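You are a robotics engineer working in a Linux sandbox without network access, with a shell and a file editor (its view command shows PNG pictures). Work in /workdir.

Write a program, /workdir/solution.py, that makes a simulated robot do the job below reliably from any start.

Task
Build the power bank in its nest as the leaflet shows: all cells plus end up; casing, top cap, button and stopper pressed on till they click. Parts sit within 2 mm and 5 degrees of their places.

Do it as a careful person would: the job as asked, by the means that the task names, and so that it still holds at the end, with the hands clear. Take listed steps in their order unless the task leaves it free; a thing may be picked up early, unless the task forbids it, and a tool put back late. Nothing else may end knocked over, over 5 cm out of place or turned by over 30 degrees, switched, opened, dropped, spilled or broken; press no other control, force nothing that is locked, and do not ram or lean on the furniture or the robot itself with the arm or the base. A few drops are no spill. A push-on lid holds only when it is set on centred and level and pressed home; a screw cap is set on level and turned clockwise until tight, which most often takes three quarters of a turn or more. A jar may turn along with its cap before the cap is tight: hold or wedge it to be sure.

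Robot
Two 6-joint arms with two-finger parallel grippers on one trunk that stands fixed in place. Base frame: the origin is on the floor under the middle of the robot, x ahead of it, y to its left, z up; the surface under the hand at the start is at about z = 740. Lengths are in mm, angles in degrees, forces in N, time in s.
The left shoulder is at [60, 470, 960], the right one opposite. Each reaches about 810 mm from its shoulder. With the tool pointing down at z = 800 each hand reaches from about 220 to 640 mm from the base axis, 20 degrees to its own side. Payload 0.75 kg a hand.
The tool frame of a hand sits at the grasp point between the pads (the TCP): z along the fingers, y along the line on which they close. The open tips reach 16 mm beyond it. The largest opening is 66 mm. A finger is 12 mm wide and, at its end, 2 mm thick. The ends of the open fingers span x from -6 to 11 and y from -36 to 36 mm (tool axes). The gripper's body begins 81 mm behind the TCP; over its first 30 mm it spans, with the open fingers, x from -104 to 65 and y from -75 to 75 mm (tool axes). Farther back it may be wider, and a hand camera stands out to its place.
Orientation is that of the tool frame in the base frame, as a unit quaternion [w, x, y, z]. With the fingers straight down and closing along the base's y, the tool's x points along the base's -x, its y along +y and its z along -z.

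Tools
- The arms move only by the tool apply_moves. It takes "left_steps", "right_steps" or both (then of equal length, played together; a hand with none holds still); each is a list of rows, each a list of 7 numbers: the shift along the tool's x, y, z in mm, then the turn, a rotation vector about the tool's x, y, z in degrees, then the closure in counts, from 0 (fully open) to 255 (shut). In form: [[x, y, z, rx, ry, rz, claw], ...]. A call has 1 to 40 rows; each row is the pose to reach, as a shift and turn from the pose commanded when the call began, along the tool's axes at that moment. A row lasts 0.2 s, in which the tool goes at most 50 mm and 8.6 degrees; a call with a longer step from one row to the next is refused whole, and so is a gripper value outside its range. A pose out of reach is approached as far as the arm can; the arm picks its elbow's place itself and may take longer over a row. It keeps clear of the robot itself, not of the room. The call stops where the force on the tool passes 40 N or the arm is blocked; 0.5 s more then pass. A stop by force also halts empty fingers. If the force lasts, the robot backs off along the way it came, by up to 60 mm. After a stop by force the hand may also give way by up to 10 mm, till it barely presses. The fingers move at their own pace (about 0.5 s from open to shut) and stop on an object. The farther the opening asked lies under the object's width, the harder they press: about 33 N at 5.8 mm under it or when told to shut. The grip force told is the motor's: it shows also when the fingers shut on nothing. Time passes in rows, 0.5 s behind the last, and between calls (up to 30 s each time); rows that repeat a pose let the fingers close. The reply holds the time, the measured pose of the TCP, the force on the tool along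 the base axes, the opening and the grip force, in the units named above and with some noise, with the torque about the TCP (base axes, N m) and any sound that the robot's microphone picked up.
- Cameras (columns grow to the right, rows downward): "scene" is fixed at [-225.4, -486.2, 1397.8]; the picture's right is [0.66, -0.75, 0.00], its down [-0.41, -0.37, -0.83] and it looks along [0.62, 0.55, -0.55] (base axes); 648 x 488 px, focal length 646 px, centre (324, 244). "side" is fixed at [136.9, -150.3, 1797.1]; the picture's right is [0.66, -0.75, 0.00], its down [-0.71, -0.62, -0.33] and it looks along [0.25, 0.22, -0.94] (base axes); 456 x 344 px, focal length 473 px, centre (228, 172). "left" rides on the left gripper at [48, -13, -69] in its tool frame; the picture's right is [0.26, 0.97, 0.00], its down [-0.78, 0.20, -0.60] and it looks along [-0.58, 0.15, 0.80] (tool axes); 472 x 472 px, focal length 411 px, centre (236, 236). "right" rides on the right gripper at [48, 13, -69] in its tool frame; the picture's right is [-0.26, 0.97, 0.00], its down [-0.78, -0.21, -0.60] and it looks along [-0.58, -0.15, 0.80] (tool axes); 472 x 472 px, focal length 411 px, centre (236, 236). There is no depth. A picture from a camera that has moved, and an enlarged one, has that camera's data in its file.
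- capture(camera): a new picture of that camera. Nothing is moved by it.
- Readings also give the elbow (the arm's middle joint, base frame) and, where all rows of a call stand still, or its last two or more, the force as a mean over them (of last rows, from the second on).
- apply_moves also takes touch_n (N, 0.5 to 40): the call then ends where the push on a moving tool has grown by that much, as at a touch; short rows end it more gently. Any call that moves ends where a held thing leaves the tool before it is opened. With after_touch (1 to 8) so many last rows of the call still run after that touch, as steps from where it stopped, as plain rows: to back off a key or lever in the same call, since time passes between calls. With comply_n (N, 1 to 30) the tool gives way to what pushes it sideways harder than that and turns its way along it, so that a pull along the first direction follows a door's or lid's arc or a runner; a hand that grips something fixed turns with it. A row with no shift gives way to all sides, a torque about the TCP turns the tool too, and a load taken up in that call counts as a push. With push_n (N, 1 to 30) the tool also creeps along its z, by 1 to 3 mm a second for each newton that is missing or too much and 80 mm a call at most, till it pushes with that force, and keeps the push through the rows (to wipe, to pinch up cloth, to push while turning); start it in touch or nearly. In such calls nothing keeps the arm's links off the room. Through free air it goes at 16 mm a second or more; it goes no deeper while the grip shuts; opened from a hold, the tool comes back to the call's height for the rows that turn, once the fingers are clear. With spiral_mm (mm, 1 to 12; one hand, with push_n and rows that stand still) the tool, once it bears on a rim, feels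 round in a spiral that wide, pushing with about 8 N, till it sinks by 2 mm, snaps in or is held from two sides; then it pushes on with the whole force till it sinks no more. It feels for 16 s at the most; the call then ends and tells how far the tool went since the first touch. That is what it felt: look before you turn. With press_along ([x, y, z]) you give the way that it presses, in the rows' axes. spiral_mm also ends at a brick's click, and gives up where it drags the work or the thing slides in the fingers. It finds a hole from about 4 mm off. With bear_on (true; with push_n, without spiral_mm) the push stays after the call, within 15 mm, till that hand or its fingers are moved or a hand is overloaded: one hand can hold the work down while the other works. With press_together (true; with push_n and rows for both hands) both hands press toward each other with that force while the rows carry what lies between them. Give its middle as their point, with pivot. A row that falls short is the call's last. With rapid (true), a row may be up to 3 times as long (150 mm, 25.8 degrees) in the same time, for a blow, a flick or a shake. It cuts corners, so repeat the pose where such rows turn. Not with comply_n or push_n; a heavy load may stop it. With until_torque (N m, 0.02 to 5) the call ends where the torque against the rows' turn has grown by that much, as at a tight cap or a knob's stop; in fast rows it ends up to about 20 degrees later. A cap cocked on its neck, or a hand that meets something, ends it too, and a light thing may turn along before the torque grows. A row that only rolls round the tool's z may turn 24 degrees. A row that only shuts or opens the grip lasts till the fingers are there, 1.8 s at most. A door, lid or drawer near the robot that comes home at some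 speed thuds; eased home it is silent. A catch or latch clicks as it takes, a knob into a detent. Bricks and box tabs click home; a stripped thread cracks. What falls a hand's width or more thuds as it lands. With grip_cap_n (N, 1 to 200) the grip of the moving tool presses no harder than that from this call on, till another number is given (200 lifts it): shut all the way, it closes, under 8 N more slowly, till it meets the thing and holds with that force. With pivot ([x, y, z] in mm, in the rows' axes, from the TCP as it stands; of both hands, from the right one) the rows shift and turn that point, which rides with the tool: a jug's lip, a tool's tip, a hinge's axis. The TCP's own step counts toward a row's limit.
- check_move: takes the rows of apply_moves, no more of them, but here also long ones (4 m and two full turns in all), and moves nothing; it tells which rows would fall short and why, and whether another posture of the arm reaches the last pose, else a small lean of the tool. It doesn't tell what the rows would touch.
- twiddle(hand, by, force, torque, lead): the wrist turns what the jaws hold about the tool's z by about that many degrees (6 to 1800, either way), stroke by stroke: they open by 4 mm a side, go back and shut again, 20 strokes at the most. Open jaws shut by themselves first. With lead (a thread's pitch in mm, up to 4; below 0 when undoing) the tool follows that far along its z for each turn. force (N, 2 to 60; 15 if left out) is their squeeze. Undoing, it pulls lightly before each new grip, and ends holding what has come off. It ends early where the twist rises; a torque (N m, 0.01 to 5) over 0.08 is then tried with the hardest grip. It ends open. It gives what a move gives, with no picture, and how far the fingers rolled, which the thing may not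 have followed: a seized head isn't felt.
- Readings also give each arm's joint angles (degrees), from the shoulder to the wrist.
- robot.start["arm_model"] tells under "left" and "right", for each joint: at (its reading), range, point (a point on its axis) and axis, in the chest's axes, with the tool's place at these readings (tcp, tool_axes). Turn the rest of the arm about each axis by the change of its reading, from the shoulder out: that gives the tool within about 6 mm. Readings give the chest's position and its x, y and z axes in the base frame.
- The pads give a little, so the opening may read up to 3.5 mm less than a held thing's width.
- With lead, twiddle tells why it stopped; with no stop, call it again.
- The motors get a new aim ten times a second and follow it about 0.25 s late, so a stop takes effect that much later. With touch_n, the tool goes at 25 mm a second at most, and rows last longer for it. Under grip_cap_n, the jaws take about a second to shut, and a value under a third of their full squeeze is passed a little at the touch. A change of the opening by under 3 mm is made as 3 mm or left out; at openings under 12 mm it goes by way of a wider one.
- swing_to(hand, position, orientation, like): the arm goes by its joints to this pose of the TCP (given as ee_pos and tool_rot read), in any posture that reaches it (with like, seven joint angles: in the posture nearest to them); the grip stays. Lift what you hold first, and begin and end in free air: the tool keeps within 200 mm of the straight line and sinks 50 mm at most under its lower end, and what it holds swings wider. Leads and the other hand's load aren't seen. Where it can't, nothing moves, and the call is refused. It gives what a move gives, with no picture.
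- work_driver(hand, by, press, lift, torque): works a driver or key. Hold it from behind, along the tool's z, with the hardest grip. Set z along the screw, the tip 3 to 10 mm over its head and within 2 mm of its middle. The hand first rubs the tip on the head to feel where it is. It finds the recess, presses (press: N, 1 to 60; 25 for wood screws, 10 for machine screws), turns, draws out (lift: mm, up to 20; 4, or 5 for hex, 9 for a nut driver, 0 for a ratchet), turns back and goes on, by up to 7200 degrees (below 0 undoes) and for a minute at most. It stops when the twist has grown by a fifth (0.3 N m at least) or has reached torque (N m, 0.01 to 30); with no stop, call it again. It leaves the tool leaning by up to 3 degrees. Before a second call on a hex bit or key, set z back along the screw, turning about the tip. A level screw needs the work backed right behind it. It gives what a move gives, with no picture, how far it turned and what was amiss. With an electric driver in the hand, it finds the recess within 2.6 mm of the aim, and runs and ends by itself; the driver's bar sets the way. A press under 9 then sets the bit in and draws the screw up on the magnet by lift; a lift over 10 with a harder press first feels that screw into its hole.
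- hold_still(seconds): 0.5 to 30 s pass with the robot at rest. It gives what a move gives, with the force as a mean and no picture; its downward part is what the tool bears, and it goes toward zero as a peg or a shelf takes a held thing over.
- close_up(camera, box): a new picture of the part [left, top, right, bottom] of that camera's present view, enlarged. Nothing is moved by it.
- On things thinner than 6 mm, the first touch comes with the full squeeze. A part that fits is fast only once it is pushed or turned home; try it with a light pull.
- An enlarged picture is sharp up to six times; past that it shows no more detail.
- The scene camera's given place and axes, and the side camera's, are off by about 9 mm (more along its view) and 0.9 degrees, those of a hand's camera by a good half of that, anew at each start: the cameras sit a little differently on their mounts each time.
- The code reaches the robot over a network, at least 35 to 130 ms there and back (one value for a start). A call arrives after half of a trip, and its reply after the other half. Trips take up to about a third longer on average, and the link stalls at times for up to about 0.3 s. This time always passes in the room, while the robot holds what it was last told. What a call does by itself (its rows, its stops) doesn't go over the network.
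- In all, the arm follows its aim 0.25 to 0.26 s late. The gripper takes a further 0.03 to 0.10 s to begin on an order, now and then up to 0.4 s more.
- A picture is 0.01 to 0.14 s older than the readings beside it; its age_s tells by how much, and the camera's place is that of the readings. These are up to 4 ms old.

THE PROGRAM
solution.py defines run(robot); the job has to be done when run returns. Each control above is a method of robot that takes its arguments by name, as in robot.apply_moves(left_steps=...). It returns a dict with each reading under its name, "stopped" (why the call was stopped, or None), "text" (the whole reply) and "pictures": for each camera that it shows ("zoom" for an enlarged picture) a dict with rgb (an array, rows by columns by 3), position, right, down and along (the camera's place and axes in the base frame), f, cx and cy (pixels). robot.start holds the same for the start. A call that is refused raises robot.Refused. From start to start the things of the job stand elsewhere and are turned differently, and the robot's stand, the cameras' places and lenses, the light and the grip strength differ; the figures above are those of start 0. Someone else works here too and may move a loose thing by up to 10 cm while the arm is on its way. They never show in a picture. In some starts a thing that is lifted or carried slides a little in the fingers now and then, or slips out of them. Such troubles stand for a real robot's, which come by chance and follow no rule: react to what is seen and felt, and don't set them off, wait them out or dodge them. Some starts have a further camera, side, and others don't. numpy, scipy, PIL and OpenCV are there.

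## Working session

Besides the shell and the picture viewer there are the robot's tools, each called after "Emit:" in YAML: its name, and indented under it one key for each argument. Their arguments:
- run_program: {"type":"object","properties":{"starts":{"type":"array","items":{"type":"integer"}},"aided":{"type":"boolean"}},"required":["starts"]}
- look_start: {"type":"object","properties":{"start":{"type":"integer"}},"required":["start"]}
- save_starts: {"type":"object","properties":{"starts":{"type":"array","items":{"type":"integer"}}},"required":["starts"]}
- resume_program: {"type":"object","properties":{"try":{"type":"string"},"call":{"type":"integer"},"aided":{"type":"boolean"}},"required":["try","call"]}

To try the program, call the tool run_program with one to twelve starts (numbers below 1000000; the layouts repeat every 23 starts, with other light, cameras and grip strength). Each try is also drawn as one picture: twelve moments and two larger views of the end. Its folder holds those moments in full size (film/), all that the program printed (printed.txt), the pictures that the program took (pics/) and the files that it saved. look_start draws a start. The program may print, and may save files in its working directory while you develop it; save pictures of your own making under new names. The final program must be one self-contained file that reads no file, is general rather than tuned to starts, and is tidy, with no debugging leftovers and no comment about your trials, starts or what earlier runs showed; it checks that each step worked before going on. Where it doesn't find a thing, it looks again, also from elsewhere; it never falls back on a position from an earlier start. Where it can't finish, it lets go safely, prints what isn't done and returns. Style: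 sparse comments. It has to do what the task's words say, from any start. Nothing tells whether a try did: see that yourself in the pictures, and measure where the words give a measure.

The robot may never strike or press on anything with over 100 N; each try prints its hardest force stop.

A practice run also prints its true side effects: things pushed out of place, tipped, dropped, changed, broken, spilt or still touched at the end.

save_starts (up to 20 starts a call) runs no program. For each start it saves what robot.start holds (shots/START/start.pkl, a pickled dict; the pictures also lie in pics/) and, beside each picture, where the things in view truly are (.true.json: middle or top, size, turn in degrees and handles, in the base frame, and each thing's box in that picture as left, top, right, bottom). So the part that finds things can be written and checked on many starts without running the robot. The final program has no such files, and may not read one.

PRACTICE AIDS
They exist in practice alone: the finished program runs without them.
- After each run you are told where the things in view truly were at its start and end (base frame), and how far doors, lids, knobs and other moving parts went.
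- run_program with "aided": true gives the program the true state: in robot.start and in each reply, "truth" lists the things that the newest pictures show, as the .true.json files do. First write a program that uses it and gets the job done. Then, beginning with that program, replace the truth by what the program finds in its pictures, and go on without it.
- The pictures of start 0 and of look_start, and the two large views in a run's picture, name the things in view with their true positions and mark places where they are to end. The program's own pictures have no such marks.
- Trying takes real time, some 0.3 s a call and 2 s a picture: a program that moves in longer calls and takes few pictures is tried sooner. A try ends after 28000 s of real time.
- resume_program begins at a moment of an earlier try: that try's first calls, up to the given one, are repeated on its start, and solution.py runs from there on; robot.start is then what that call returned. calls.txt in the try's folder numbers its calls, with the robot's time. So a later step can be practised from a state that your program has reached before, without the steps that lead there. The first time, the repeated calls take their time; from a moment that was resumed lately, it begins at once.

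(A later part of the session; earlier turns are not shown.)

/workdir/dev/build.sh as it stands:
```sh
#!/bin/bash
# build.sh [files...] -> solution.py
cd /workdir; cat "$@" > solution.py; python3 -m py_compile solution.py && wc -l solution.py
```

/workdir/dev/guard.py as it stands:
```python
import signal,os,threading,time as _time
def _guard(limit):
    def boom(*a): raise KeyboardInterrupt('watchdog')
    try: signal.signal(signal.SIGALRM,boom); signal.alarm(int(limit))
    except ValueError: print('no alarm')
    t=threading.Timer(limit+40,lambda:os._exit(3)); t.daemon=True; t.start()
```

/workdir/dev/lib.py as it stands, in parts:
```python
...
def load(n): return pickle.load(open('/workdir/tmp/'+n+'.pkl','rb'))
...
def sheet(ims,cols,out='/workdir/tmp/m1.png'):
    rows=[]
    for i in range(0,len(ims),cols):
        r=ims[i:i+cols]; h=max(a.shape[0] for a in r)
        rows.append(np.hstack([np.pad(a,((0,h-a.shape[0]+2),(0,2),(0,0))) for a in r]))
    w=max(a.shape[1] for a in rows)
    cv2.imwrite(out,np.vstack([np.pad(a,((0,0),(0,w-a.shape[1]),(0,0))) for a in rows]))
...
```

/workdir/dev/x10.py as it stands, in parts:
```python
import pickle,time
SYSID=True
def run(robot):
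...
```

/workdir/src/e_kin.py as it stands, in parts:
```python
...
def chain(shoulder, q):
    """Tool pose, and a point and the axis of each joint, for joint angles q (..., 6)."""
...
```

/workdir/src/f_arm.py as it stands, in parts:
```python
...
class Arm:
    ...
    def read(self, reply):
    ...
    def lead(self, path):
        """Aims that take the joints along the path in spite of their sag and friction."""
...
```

```bash
cd /workdir; export OMP_NUM_THREADS=1 OPENBLAS_NUM_THREADS=1; cat > dev/t16.py <<'E'
exec(open('/workdir/dev/lib.py').read())
SH=[np.array([60,470,960.]),np.array([60,-470,960.])]
f=lambda v,n=2:' '.join(('%5.'+str(n)+'f')%x for x in v)
L=pickle.load(open('runs/016_start0/log.pkl','rb'))
for e in L:
    if e['tag'] in sys.argv[1:]:
        i=0; print('%-5s'%e['tag'],' | '.join(f(e['q'][i]-e['q0'][i])+' : '+f(chain(SH[i],e['q'][i])[0][:3,3]-chain(SH[i],e['q0'][i])[0][:3,3],1) for i in(0,1)))
R={}
for s in(0,1):
  for e in pickle.load(open('runs/016_start%d/log.pkl'%s,'rb')):
    if 'err' in e: R.setdefault(e['tag'],[]).append(e['err'])
for k,v in R.items(): v=np.array(v); print(k,'mean',v.mean(0).ravel(),'\n     sd',v.std(0).ravel())
E
timeout 60 python3 dev/t16.py zero cart2 cart0
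timeout 60 python3 - <<'E'
exec(open('/workdir/dev/lib.py').read())
st,P,L=pickle.load(open('runs/016_start1/survey.pkl','rb'))
sheet([cv2.resize(cv2.imdecode(p['pic']['rgb'],1)[...,::-1],(300,300)) for p in P],6)
E
```

```text
zero  -0.01  0.00 -0.03 -0.00 -0.01 -0.00 :   0.1  -0.2   0.1 | -0.01  0.01 -0.00  0.17 -0.03 -0.29 :  -0.0   0.4   0.1
zero  -0.01  0.00 -0.01 -0.00 -0.00 -0.00 :  -0.0  -0.1   0.0 |  0.01  0.00 -0.01  0.00 -0.01  0.00 :  -0.0   0.1   0.0
zero   0.00  0.03 -0.05 -0.04 -0.00  0.01 :   0.1  -0.2   0.0 | -0.01  0.06 -0.05  0.00 -0.04 -0.01 :   0.3   0.1  -0.3
zero  -0.02  0.01 -0.05 -0.01  0.02 -0.01 :   0.0  -0.3   0.1 |  0.00  0.00  0.00  0.00  0.00  0.00 :   0.0   0.0   0.0
zero  -0.00  0.01 -0.02 -0.00 -0.01 -0.00 :   0.1  -0.1   0.0 |  0.01  0.01 -0.01  0.00 -0.01  0.00 :  -0.0   0.1  -0.1
zero  -0.02  0.00 -0.01  0.02 -0.00  0.05 :  -0.0  -0.1   0.0 | -0.01  0.02 -0.03  0.00  0.01 -0.00 :   0.1   0.0  -0.0
zero  -0.00  0.00  0.02 -0.00 -0.07 -0.00 :   0.1  -0.1  -0.1 |  0.01  0.03 -0.04 -0.00  0.02  0.01 :   0.0   0.1  -0.1
zero  -0.01  0.00 -0.01 -0.00 -0.00 -0.00 :  -0.0  -0.1   0.0 |  0.00  0.01  0.00 -0.00 -0.00 -0.00 :  -0.0  -0.0  -0.1
zero  -0.02  0.00 -0.01  0.03 -0.01 -0.01 :   0.0  -0.1   0.0 | -0.00  0.01 -0.01  0.04  0.01 -0.00 :  -0.0   0.1   0.0
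zero   0.00  0.03 -0.01  0.00  0.03  0.00 :  -0.0   0.1  -0.2 |  0.00  0.01  0.00 -0.00 -0.00 -0.00 :  -0.0  -0.0  -0.1
zero  -0.01  0.02 -0.02  0.02 -0.02 -0.01 :   0.1  -0.1  -0.1 | -0.00  0.01 -0.01 -0.00 -0.01 -0.00 :   0.1  -0.0   0.0
zero   0.00  0.00  0.00  0.00  0.00  0.00 :   0.0   0.0   0.0 |  0.01  0.01 -0.01  0.00 -0.01  0.00 :  -0.0   0.1  -0.1
cart2 -0.01  0.00 -0.01 -0.00 -0.00 -0.00 :  -0.0  -0.1   0.0 |  0.01 -0.01  0.03 -0.00 -0.05 -0.00 :   0.0   0.0  -0.0
cart2  0.01  0.03 -0.02 -0.01  0.01  0.07 :   0.0  -0.0  -0.1 |  0.00  0.01 -0.02  0.00 -0.01  0.00 :   0.1   0.1   0.0
cart2 -0.00  0.01 -0.01 -0.01 -0.22  0.00 :   0.6  -0.5  -0.1 |  0.01  0.01  0.00  0.00  0.02 -0.00 :  -0.1   0.0  -0.1
cart2 -0.01 -0.01  0.05 -0.00 -0.04 -0.00 :  -0.1   0.0  -0.2 |  0.07  0.03 -0.04  0.01 -0.06 -0.01 :  -0.0   0.7   0.0
cart2 -0.00  0.01 -0.01 -0.01 -0.11 -0.00 :   0.3  -0.3  -0.1 |  0.02  0.10 -0.05 -0.01 -0.03  0.01 :   0.1   0.2  -0.6
cart2  0.01  0.03 -0.01 -0.03  0.02  0.01 :  -0.0   0.0  -0.2 | -0.00  0.02 -0.01 -0.00 -0.01 -0.00 :   0.1  -0.0  -0.1
cart2 -0.04 -0.06  0.15  0.01 -0.26 -0.02 :  -0.0  -0.3  -0.2 |  0.01  0.01  0.00  0.01 -0.03 -0.01 :   0.0   0.1  -0.1
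cart2  0.00  0.01  0.02  0.00 -0.00  0.00 :  -0.1   0.1  -0.2 |  0.01  0.14  0.02  0.02 -0.11 -0.08 :   0.1   0.1  -1.3
cart2  0.01  0.02  0.01 -0.04 -0.00  0.01 :  -0.1  -0.0  -0.2 |  0.00  0.01  0.00 -0.00 -0.00 -0.00 :  -0.0  -0.0  -0.1
cart2 -0.00  0.04  0.02  0.04 -0.10 -0.01 :   0.2   0.0  -0.5 |  0.00  0.01 -0.02  0.00 -0.01  0.00 :   0.1   0.1   0.0
cart2  0.00  0.00  0.06 -0.01 -0.22  0.00 :   0.4  -0.3  -0.3 | -0.01  0.15 -0.03  0.03 -0.08 -0.02 :   0.3   0.1  -1.1
cart2 -0.01  0.02  0.09  0.02 -0.05  0.03 :  -0.3   0.2  -0.6 |  0.02  0.08 -0.01  0.02 -0.12 -0.01 :   0.2   0.3  -0.6
cart2  0.01  0.09  0.03  0.00 -0.05  0.00 :  -0.0   0.1  -0.8 |  0.00  0.02 -0.02  0.00 -0.02  0.00 :   0.1   0.1  -0.1
cart2  0.00  0.02  0.02  0.00 -0.01  0.00 :  -0.1   0.1  -0.3 | -0.01  0.01  0.03  0.11 -0.17 -0.16 :   0.4   0.3  -0.0
cart2 -0.02  0.03  0.03 -0.01 -0.10 -0.01 :  -0.0  -0.3  -0.4 |  0.02 -0.02  0.10 -0.00 -0.18 -0.07 :   0.0   0.1  -0.3
cart2 -0.01 -0.00  0.05 -0.00 -0.06 -0.00 :  -0.1  -0.0  -0.2 |  0.01  0.02  0.01 -0.00 -0.01 -0.00 :  -0.1   0.0  -0.3
cart2  0.01  0.02  0.01  0.00 -0.01  0.00 :   0.0   0.1  -0.2 |  0.01  0.02 -0.00  0.00 -0.01 -0.00 :  -0.0   0.1  -0.2
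cart2 -0.01  0.05 -0.00 -0.00 -0.00 -0.00 :  -0.1  -0.0  -0.4 | -0.01  0.02  0.08  0.10 -0.21 -0.14 :   0.3   0.1  -0.4
cart2  0.02  0.22 -0.03 -0.02 -0.01  0.01 :  -0.0   0.1  -1.7 |  0.01  0.08  0.02 -0.04 -0.01  0.03 :  -0.2  -0.1  -0.9
cart2 -0.00 -0.01  0.08  0.01 -0.31 -0.03 :   0.5  -0.4  -0.3 |  0.00  0.02  0.03  0.02 -0.03  0.00 :  -0.1   0.0  -0.3
cart2 -0.01  0.01  0.01 -0.00 -0.01 -0.00 :  -0.1  -0.0  -0.2 |  0.01  0.02  0.04  0.02 -0.17 -0.15 :   0.3   0.2  -0.4
cart2 -0.01  0.03  0.01 -0.04  0.03 -0.00 :  -0.3  -0.1  -0.3 | -0.01  0.10  0.01  0.06  0.02  0.04 :  -0.2  -0.0  -0.9
cart2  0.00  0.01  0.02  0.00 -0.00  0.00 :  -0.1   0.1  -0.2 | -0.01  0.15  0.05 -0.01 -0.06  0.01 :  -0.1  -0.3  -1.6
cart2  0.02 -0.02  0.17  0.06 -0.30  0.03 :   0.4   0.2  -0.6 |  0.01  0.02 -0.00  0.00 -0.01 -0.00 :  -0.0   0.1  -0.2
cart2  0.00  0.02  0.11  0.00 -0.11  0.00 :  -0.2   0.2  -0.7 |  0.00  0.01  0.00 -0.00 -0.00 -0.00 :  -0.0  -0.0  -0.1
cart2 -0.01  0.01  0.01 -0.00 -0.01 -0.00 :  -0.1  -0.0  -0.2 |  0.01  0.01  0.01 -0.00 -0.00 -0.00 :  -0.1   0.0  -0.2
cart2 -0.03  0.04  0.06 -0.01 -0.10 -0.01 :  -0.2  -0.2  -0.6 |  0.04  0.12 -0.01  0.07 -0.19 -0.11 :   0.3   0.6  -0.9
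cart2 -0.00  0.00  0.04 -0.00 -0.04  0.00 :  -0.0   0.0  -0.2 | -0.04  0.09 -0.02  0.01 -0.03 -0.09 :   0.3  -0.2  -0.7
cart2  0.01  0.01  0.04 -0.03 -0.02  0.01 :  -0.1   0.1  -0.2 |  0.02  0.06  0.08  0.07 -0.18 -0.03 :  -0.0   0.2  -0.8
cart2  0.01  0.15  0.01  0.04 -0.06 -0.00 :   0.1   0.2  -1.2 |  0.02  0.02  0.00 -0.02 -0.03  0.03 :   0.0   0.1  -0.2
cart2 -0.01  0.02  0.01 -0.01 -0.18 -0.00 :   0.4  -0.4  -0.2 |  0.01  0.01  0.01 -0.00 -0.00 -0.00 :  -0.1   0.0  -0.2
cart2  0.00  0.03 -0.02 -0.00  0.01  0.00 :   0.0  -0.0  -0.1 | -0.00  0.05  0.01  0.01 -0.06 -0.10 :   0.1   0.0  -0.4
cart2  0.01  0.04  0.02 -0.04 -0.12  0.01 :   0.2  -0.2  -0.4 | -0.02  0.03  0.03  0.09 -0.11 -0.10 :   0.2   0.1  -0.3
cart2 -0.02  0.07  0.06  0.04 -0.04 -0.01 :  -0.2   0.2  -0.8 |  0.01  0.03  0.05  0.01 -0.24 -0.09 :   0.5   0.2  -0.5
cart2  0.02  0.00  0.04 -0.05 -0.04  0.02 :  -0.1   0.0  -0.2 |  0.01  0.11 -0.01 -0.01 -0.01 -0.00 :  -0.1  -0.0  -1.0
cart2  0.01  0.09 -0.02 -0.04 -0.16  0.01 :   0.4  -0.4  -0.6 | -0.00  0.02 -0.00  0.02  0.03  0.00 :  -0.1  -0.0  -0.2
cart0 -0.01  0.04 -0.01  0.04  0.04 -0.01 :  -0.1   0.1  -0.2 |  0.02  0.01  0.03  0.00 -0.11 -0.04 :   0.1   0.2  -0.2
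cart0  0.02 -0.05  0.20 -0.03 -0.06  0.01 :  -0.6   0.6  -0.5 |  0.02  0.03  0.05  0.03 -0.04  0.02 :  -0.3   0.1  -0.5
cart0 -0.01  0.02  0.01 -0.00 -0.01 -0.00 :  -0.1  -0.0  -0.2 | -0.00 -0.01  0.30  0.02 -0.07  0.00 :  -1.1  -0.7  -1.5
cart0 -0.02  0.00  0.23 -0.00 -0.09 -0.01 :  -0.9   0.4  -1.1 |  0.02  0.01  0.04 -0.01 -0.06 -0.03 :  -0.1   0.0  -0.3
cart0 -0.01  0.03  0.01 -0.00 -0.01 -0.00 :  -0.1  -0.0  -0.3 |  0.02  0.02  0.07  0.01 -0.04 -0.01 :  -0.3  -0.0  -0.6
cart0 -0.07 -0.01  0.41  0.02 -0.19  0.00 :  -1.6   0.6  -1.9 |  0.01  0.04  0.02  0.02  0.03  0.00 :  -0.3  -0.0  -0.5
cart0  0.00 -0.02  0.05  0.00 -0.03  0.00 :  -0.1   0.1  -0.1 |  0.18 -0.03  0.23 -0.01 -0.21  0.03 :  -1.3   0.9  -0.9
cart0 -0.06  0.02  0.18 -0.02 -0.10 -0.08 :  -0.8  -0.0  -1.0 | -0.01  0.02  0.10  0.02  0.01 -0.01 :  -0.5  -0.3  -0.7
cart0 -0.01  0.01  0.02 -0.01 -0.00 -0.00 :  -0.2  -0.0  -0.2 |  0.01 -0.01  0.20  0.06 -0.10 -0.00 :  -0.7  -0.2  -0.9
cart0 -0.03 -0.01  0.19 -0.01 -0.09 -0.01 :  -0.8   0.2  -0.8 |  0.05 -0.00  0.27  0.01 -0.10  0.02 :  -1.2  -0.2  -1.4
cart0 -0.01  0.01  0.02 -0.01 -0.00 -0.00 :  -0.2  -0.0  -0.2 |  0.02  0.02  0.02 -0.01 -0.01  0.00 :  -0.2   0.0  -0.3
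cart0  0.00  0.00  0.02  0.00  0.00  0.00 :  -0.1   0.1  -0.1 |  0.01 -0.01  0.05  0.01 -0.03 -0.00 :  -0.1  -0.0  -0.1
cart0 -0.08 -0.02  0.25  0.01 -0.12 -0.09 :  -1.1   0.1  -1.0 |  0.03  0.01  0.40  0.04 -0.18 -0.01 :  -1.5  -0.6  -2.2
cart0 -0.01  0.00  0.01 -0.00 -0.00 -0.00 :  -0.1  -0.0  -0.1 |  0.01 -0.00  0.21  0.09 -0.07 -0.12 :  -0.9  -0.2  -1.0
cart0 -0.01 -0.02  0.05 -0.01 -0.05 -0.00 :  -0.2  -0.0  -0.1 |  0.00 -0.01  0.03 -0.00  0.01 -0.00 :  -0.2  -0.1  -0.1
cart0 -0.12 -0.02  0.40  0.00 -0.21 -0.11 :  -1.8   0.1  -1.8 |  0.10 -0.01  0.03 -0.01 -0.12  0.02 :  -0.3   0.7   0.0
cart0 -0.02 -0.01  0.01  0.02  0.01 -0.01 :  -0.1  -0.0  -0.0 |  0.01 -0.02  0.06  0.01 -0.03 -0.00 :  -0.2  -0.0  -0.1
cart0 -0.14  0.00  0.12  0.03 -0.05 -0.12 :  -1.0  -0.5  -0.6 |  0.02  0.01  0.19  0.02 -0.06 -0.01 :  -0.8  -0.3  -1.1
cart0 -0.01 -0.01  0.01 -0.00  0.01 -0.00 :  -0.1  -0.0  -0.0 |  0.01 -0.01  0.01 -0.01 -0.00  0.01 :  -0.1   0.0  -0.0
cart0 -0.01  0.00 -0.01 -0.00 -0.00 -0.00 :  -0.0  -0.1   0.0 |  0.00 -0.01  0.01  0.00  0.01  0.00 :  -0.1   0.0  -0.0
cart0  0.01 -0.00  0.00 -0.04 -0.03  0.01 :   0.0  -0.1   0.0 |  0.01 -0.01  0.00  0.01 -0.02 -0.01 :   0.0   0.1   0.1
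cart0 -0.01 -0.01 -0.01  0.03  0.00  0.06 :   0.1  -0.0   0.1 | -0.00 -0.02  0.01 -0.00 -0.01  0.00 :   0.1  -0.0   0.1
cart0 -0.01 -0.01 -0.01 -0.00  0.00 -0.00 :  -0.0  -0.1   0.1 | -0.00 -0.00 -0.03  0.00 -0.01  0.00 :   0.2   0.1   0.2
cart0  0.01  0.02 -0.05 -0.03  0.03 -0.05 :   0.1  -0.1   0.1 |  0.01 -0.01 -0.03  0.01  0.00  0.01 :   0.1   0.2   0.3
cart0  0.00 -0.02 -0.01  0.04 -0.03 -0.01 :   0.2  -0.0   0.2 | -0.01  0.02 -0.05  0.02  0.01 -0.01 :   0.3   0.1   0.1
cart0  0.09 -0.01 -0.03 -0.01 -0.00  0.10 :   0.6   0.4   0.2 | -0.02 -0.04 -0.18  0.02  0.05 -0.08 :   0.8   0.3   1.3
cart0  0.04 -0.01 -0.24  0.01  0.04  0.02 :   1.2  -0.5   1.2 |  0.00  0.00 -0.33 -0.01  0.13  0.03 :   1.1   0.8   1.7
cart0  0.00 -0.01 -0.03  0.00 -0.00  0.00 :   0.2  -0.1   0.2 | -0.00  0.02 -0.06 -0.00  0.03  0.01 :   0.2   0.1   0.2
cart0  0.01 -0.01 -0.08 -0.00  0.01  0.00 :   0.4  -0.2   0.5 | -0.01 -0.01 -0.02 -0.00 -0.00  0.00 :   0.2  -0.0   0.2
cart0  0.02  0.02 -0.06 -0.02  0.02  0.01 :   0.2  -0.1   0.1 | -0.00  0.01 -0.09 -0.02  0.01 -0.05 :   0.4   0.1   0.3
cart0  0.11  0.00 -0.23  0.01 -0.02  0.10 :   1.6  -0.1   1.1 | -0.01  0.00 -0.21 -0.00  0.19  0.03 :   0.4   0.3   1.0
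cart0  0.02  0.02 -0.06 -0.02  0.02  0.01 :   0.2  -0.1   0.1 |  0.00  0.03 -0.14  0.01  0.01 -0.02 :   0.6   0.4   0.6
cart0  0.01 -0.01 -0.05  0.00  0.07  0.00 :   0.1   0.0   0.3 | -0.01  0.01 -0.21  0.02  0.06  0.01 :   0.8   0.5   1.0
cart0 -0.01  0.04 -0.11 -0.00  0.10 -0.00 :   0.1  -0.2   0.2 | -0.12 -0.02 -0.03 -0.02  0.06  0.00 :   0.6  -0.9   0.3
cart0  0.12  0.01 -0.10  0.01  0.10  0.11 :   0.8   0.7   0.4 | -0.01 -0.00 -0.01 -0.00 -0.00  0.00 :   0.1  -0.0   0.1
cart0  0.01  0.04 -0.34 -0.00  0.17  0.00 :   1.1  -0.7   1.3 | -0.14  0.02 -0.17 -0.00  0.15  0.00 :   1.0  -0.7   0.6
desc10.0 mean [ 0.16 -0.64  0.12 -0.2  -0.04  0.03  0.39  0.63 -2.39  0.03  0.25 -0.02] 
     sd [0.7  1.08 1.58 0.07 0.1  0.07 1.04 1.29 0.72 0.21 0.11 0.11]
desc6.0 mean [-0.06 -0.32 -0.64 -0.07  0.12 -0.02  0.4   0.9  -1.95  0.08  0.17 -0.09] 
     sd [1.   0.8  1.13 0.14 0.2  0.12 0.97 1.08 1.53 0.15 0.21 0.1 ]
desc4.0 mean [-0.01 -0.28 -0.26 -0.13  0.02 -0.03 -0.03  0.58 -1.26  0.02  0.14  0.02] 
     sd [0.55 0.43 0.99 0.1  0.17 0.07 0.91 1.08 1.45 0.15 0.16 0.14]
desc2.5 mean [-0.05 -0.1  -0.29 -0.13  0.02  0.   -0.07  0.58 -0.78  0.06  0.03  0.04] 
     sd [0.56 0.53 1.16 0.15 0.17 0.05 0.53 0.84 1.12 0.11 0.15 0.13]
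desc1.5 mean [-0.18  0.03 -0.71 -0.07  0.09 -0.   -0.2   0.5  -1.04  0.06  0.09  0.07] 
     sd [0.37 0.42 0.75 0.11 0.12 0.08 0.61 0.38 1.85 0.11 0.28 0.18]
desc0.7 mean [-0.14  0.04 -0.48 -0.04  0.12  0.02  0.17  0.38 -1.97 -0.04  0.13 -0.02] 
     sd [0.61 0.53 0.77 0.12 0.17 0.11 0.95 0.67 2.16 0.23 0.27 0.11]
desc0.0 mean [-0.1  -0.23 -0.31 -0.11  0.02 -0.   -0.31  0.23 -1.54 -0.01  0.24  0.01] 
     sd [0.84 0.67 1.32 0.15 0.17 0.11 1.07 0.88 1.53 0.18 0.28 0.14]
```

View /workdir/tmp/m1.png

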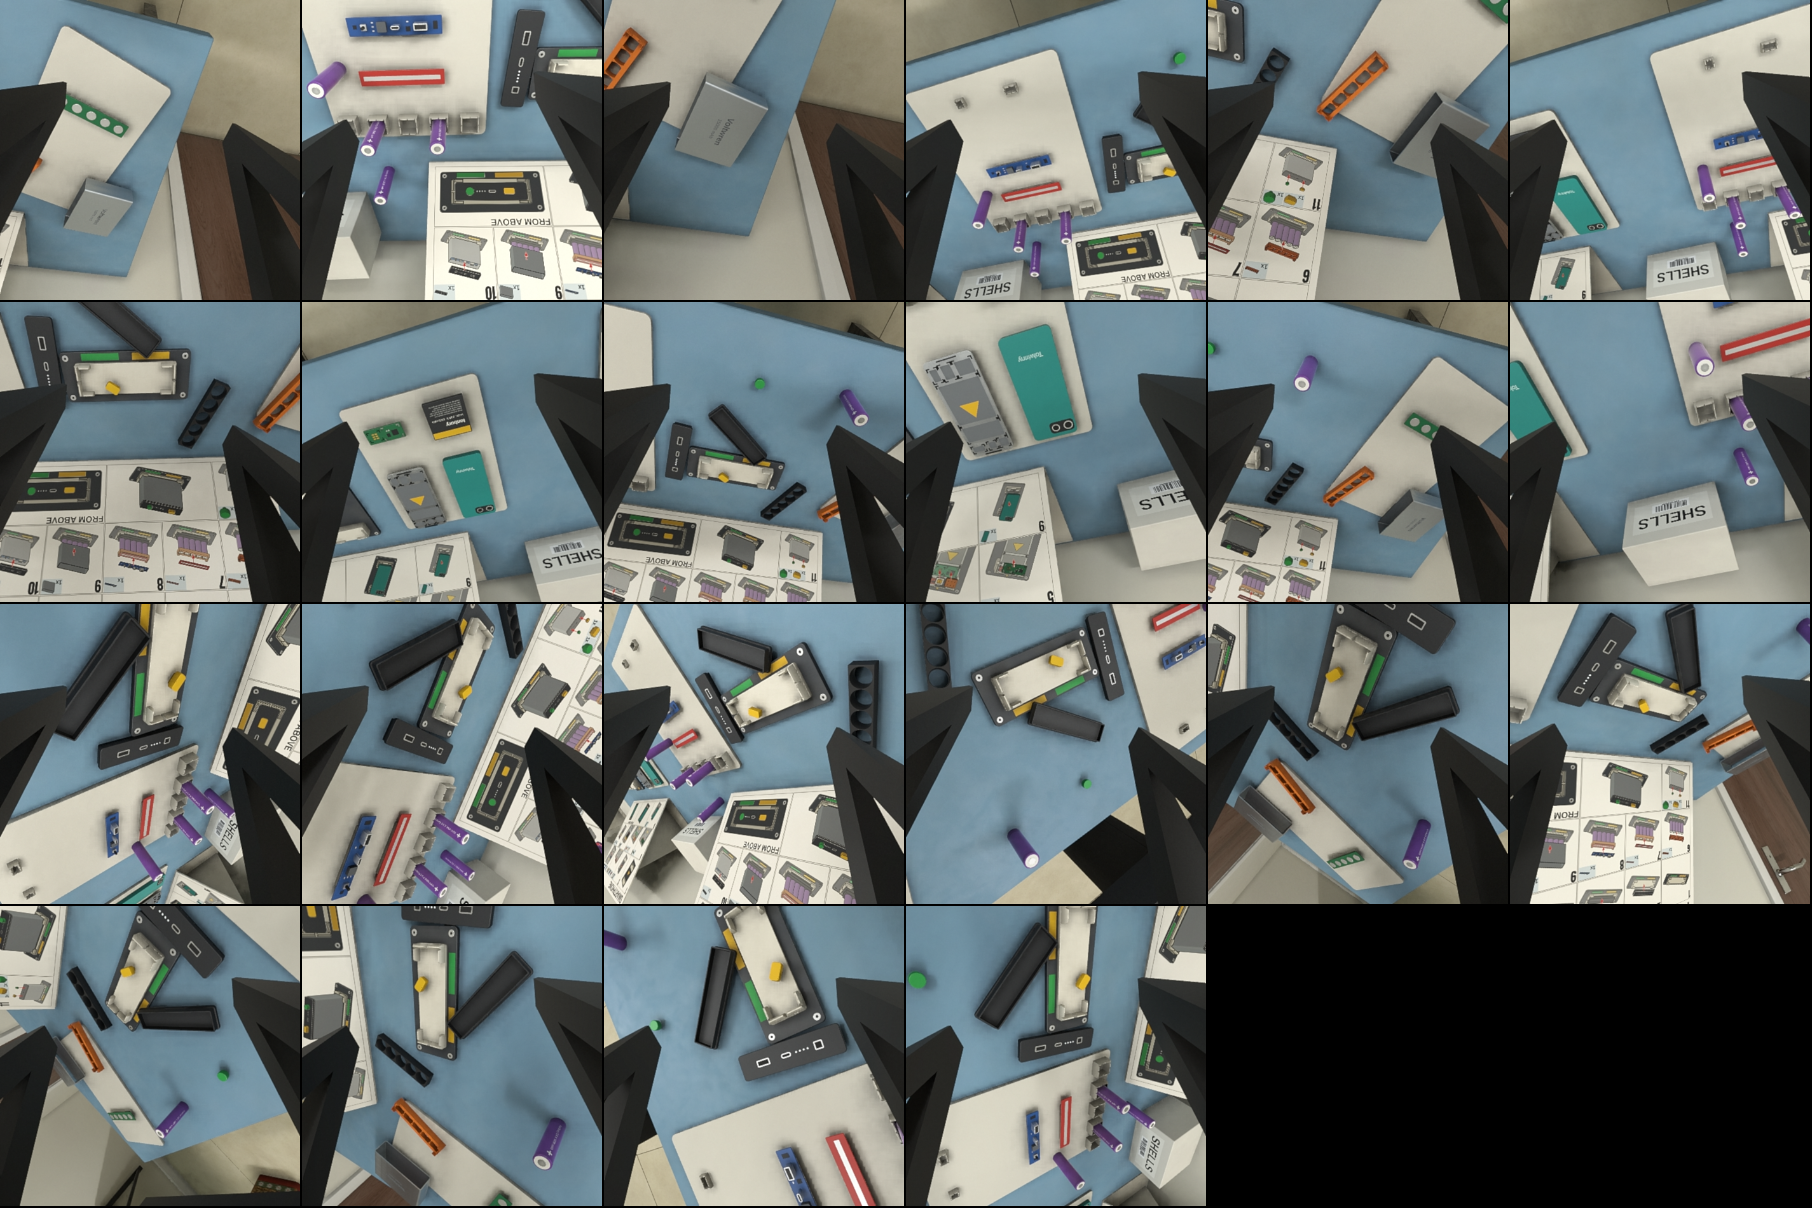

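```bash
cd /workdir
sed -i 's/^SYSID=True/SYSID=False/; /print(a.name,ok.sum/d' dev/x10.py; dev/build.sh src/[a-f]_*.py dev/guard.py dev/x10.py && export OMP_NUM_THREADS=1 OPENBLAS_NUM_THREADS=1 && timeout 100 python3 dev/dry.py
```

```text
698 solution.py
dry ok: calls 20 sim s 62 pictures 22
```

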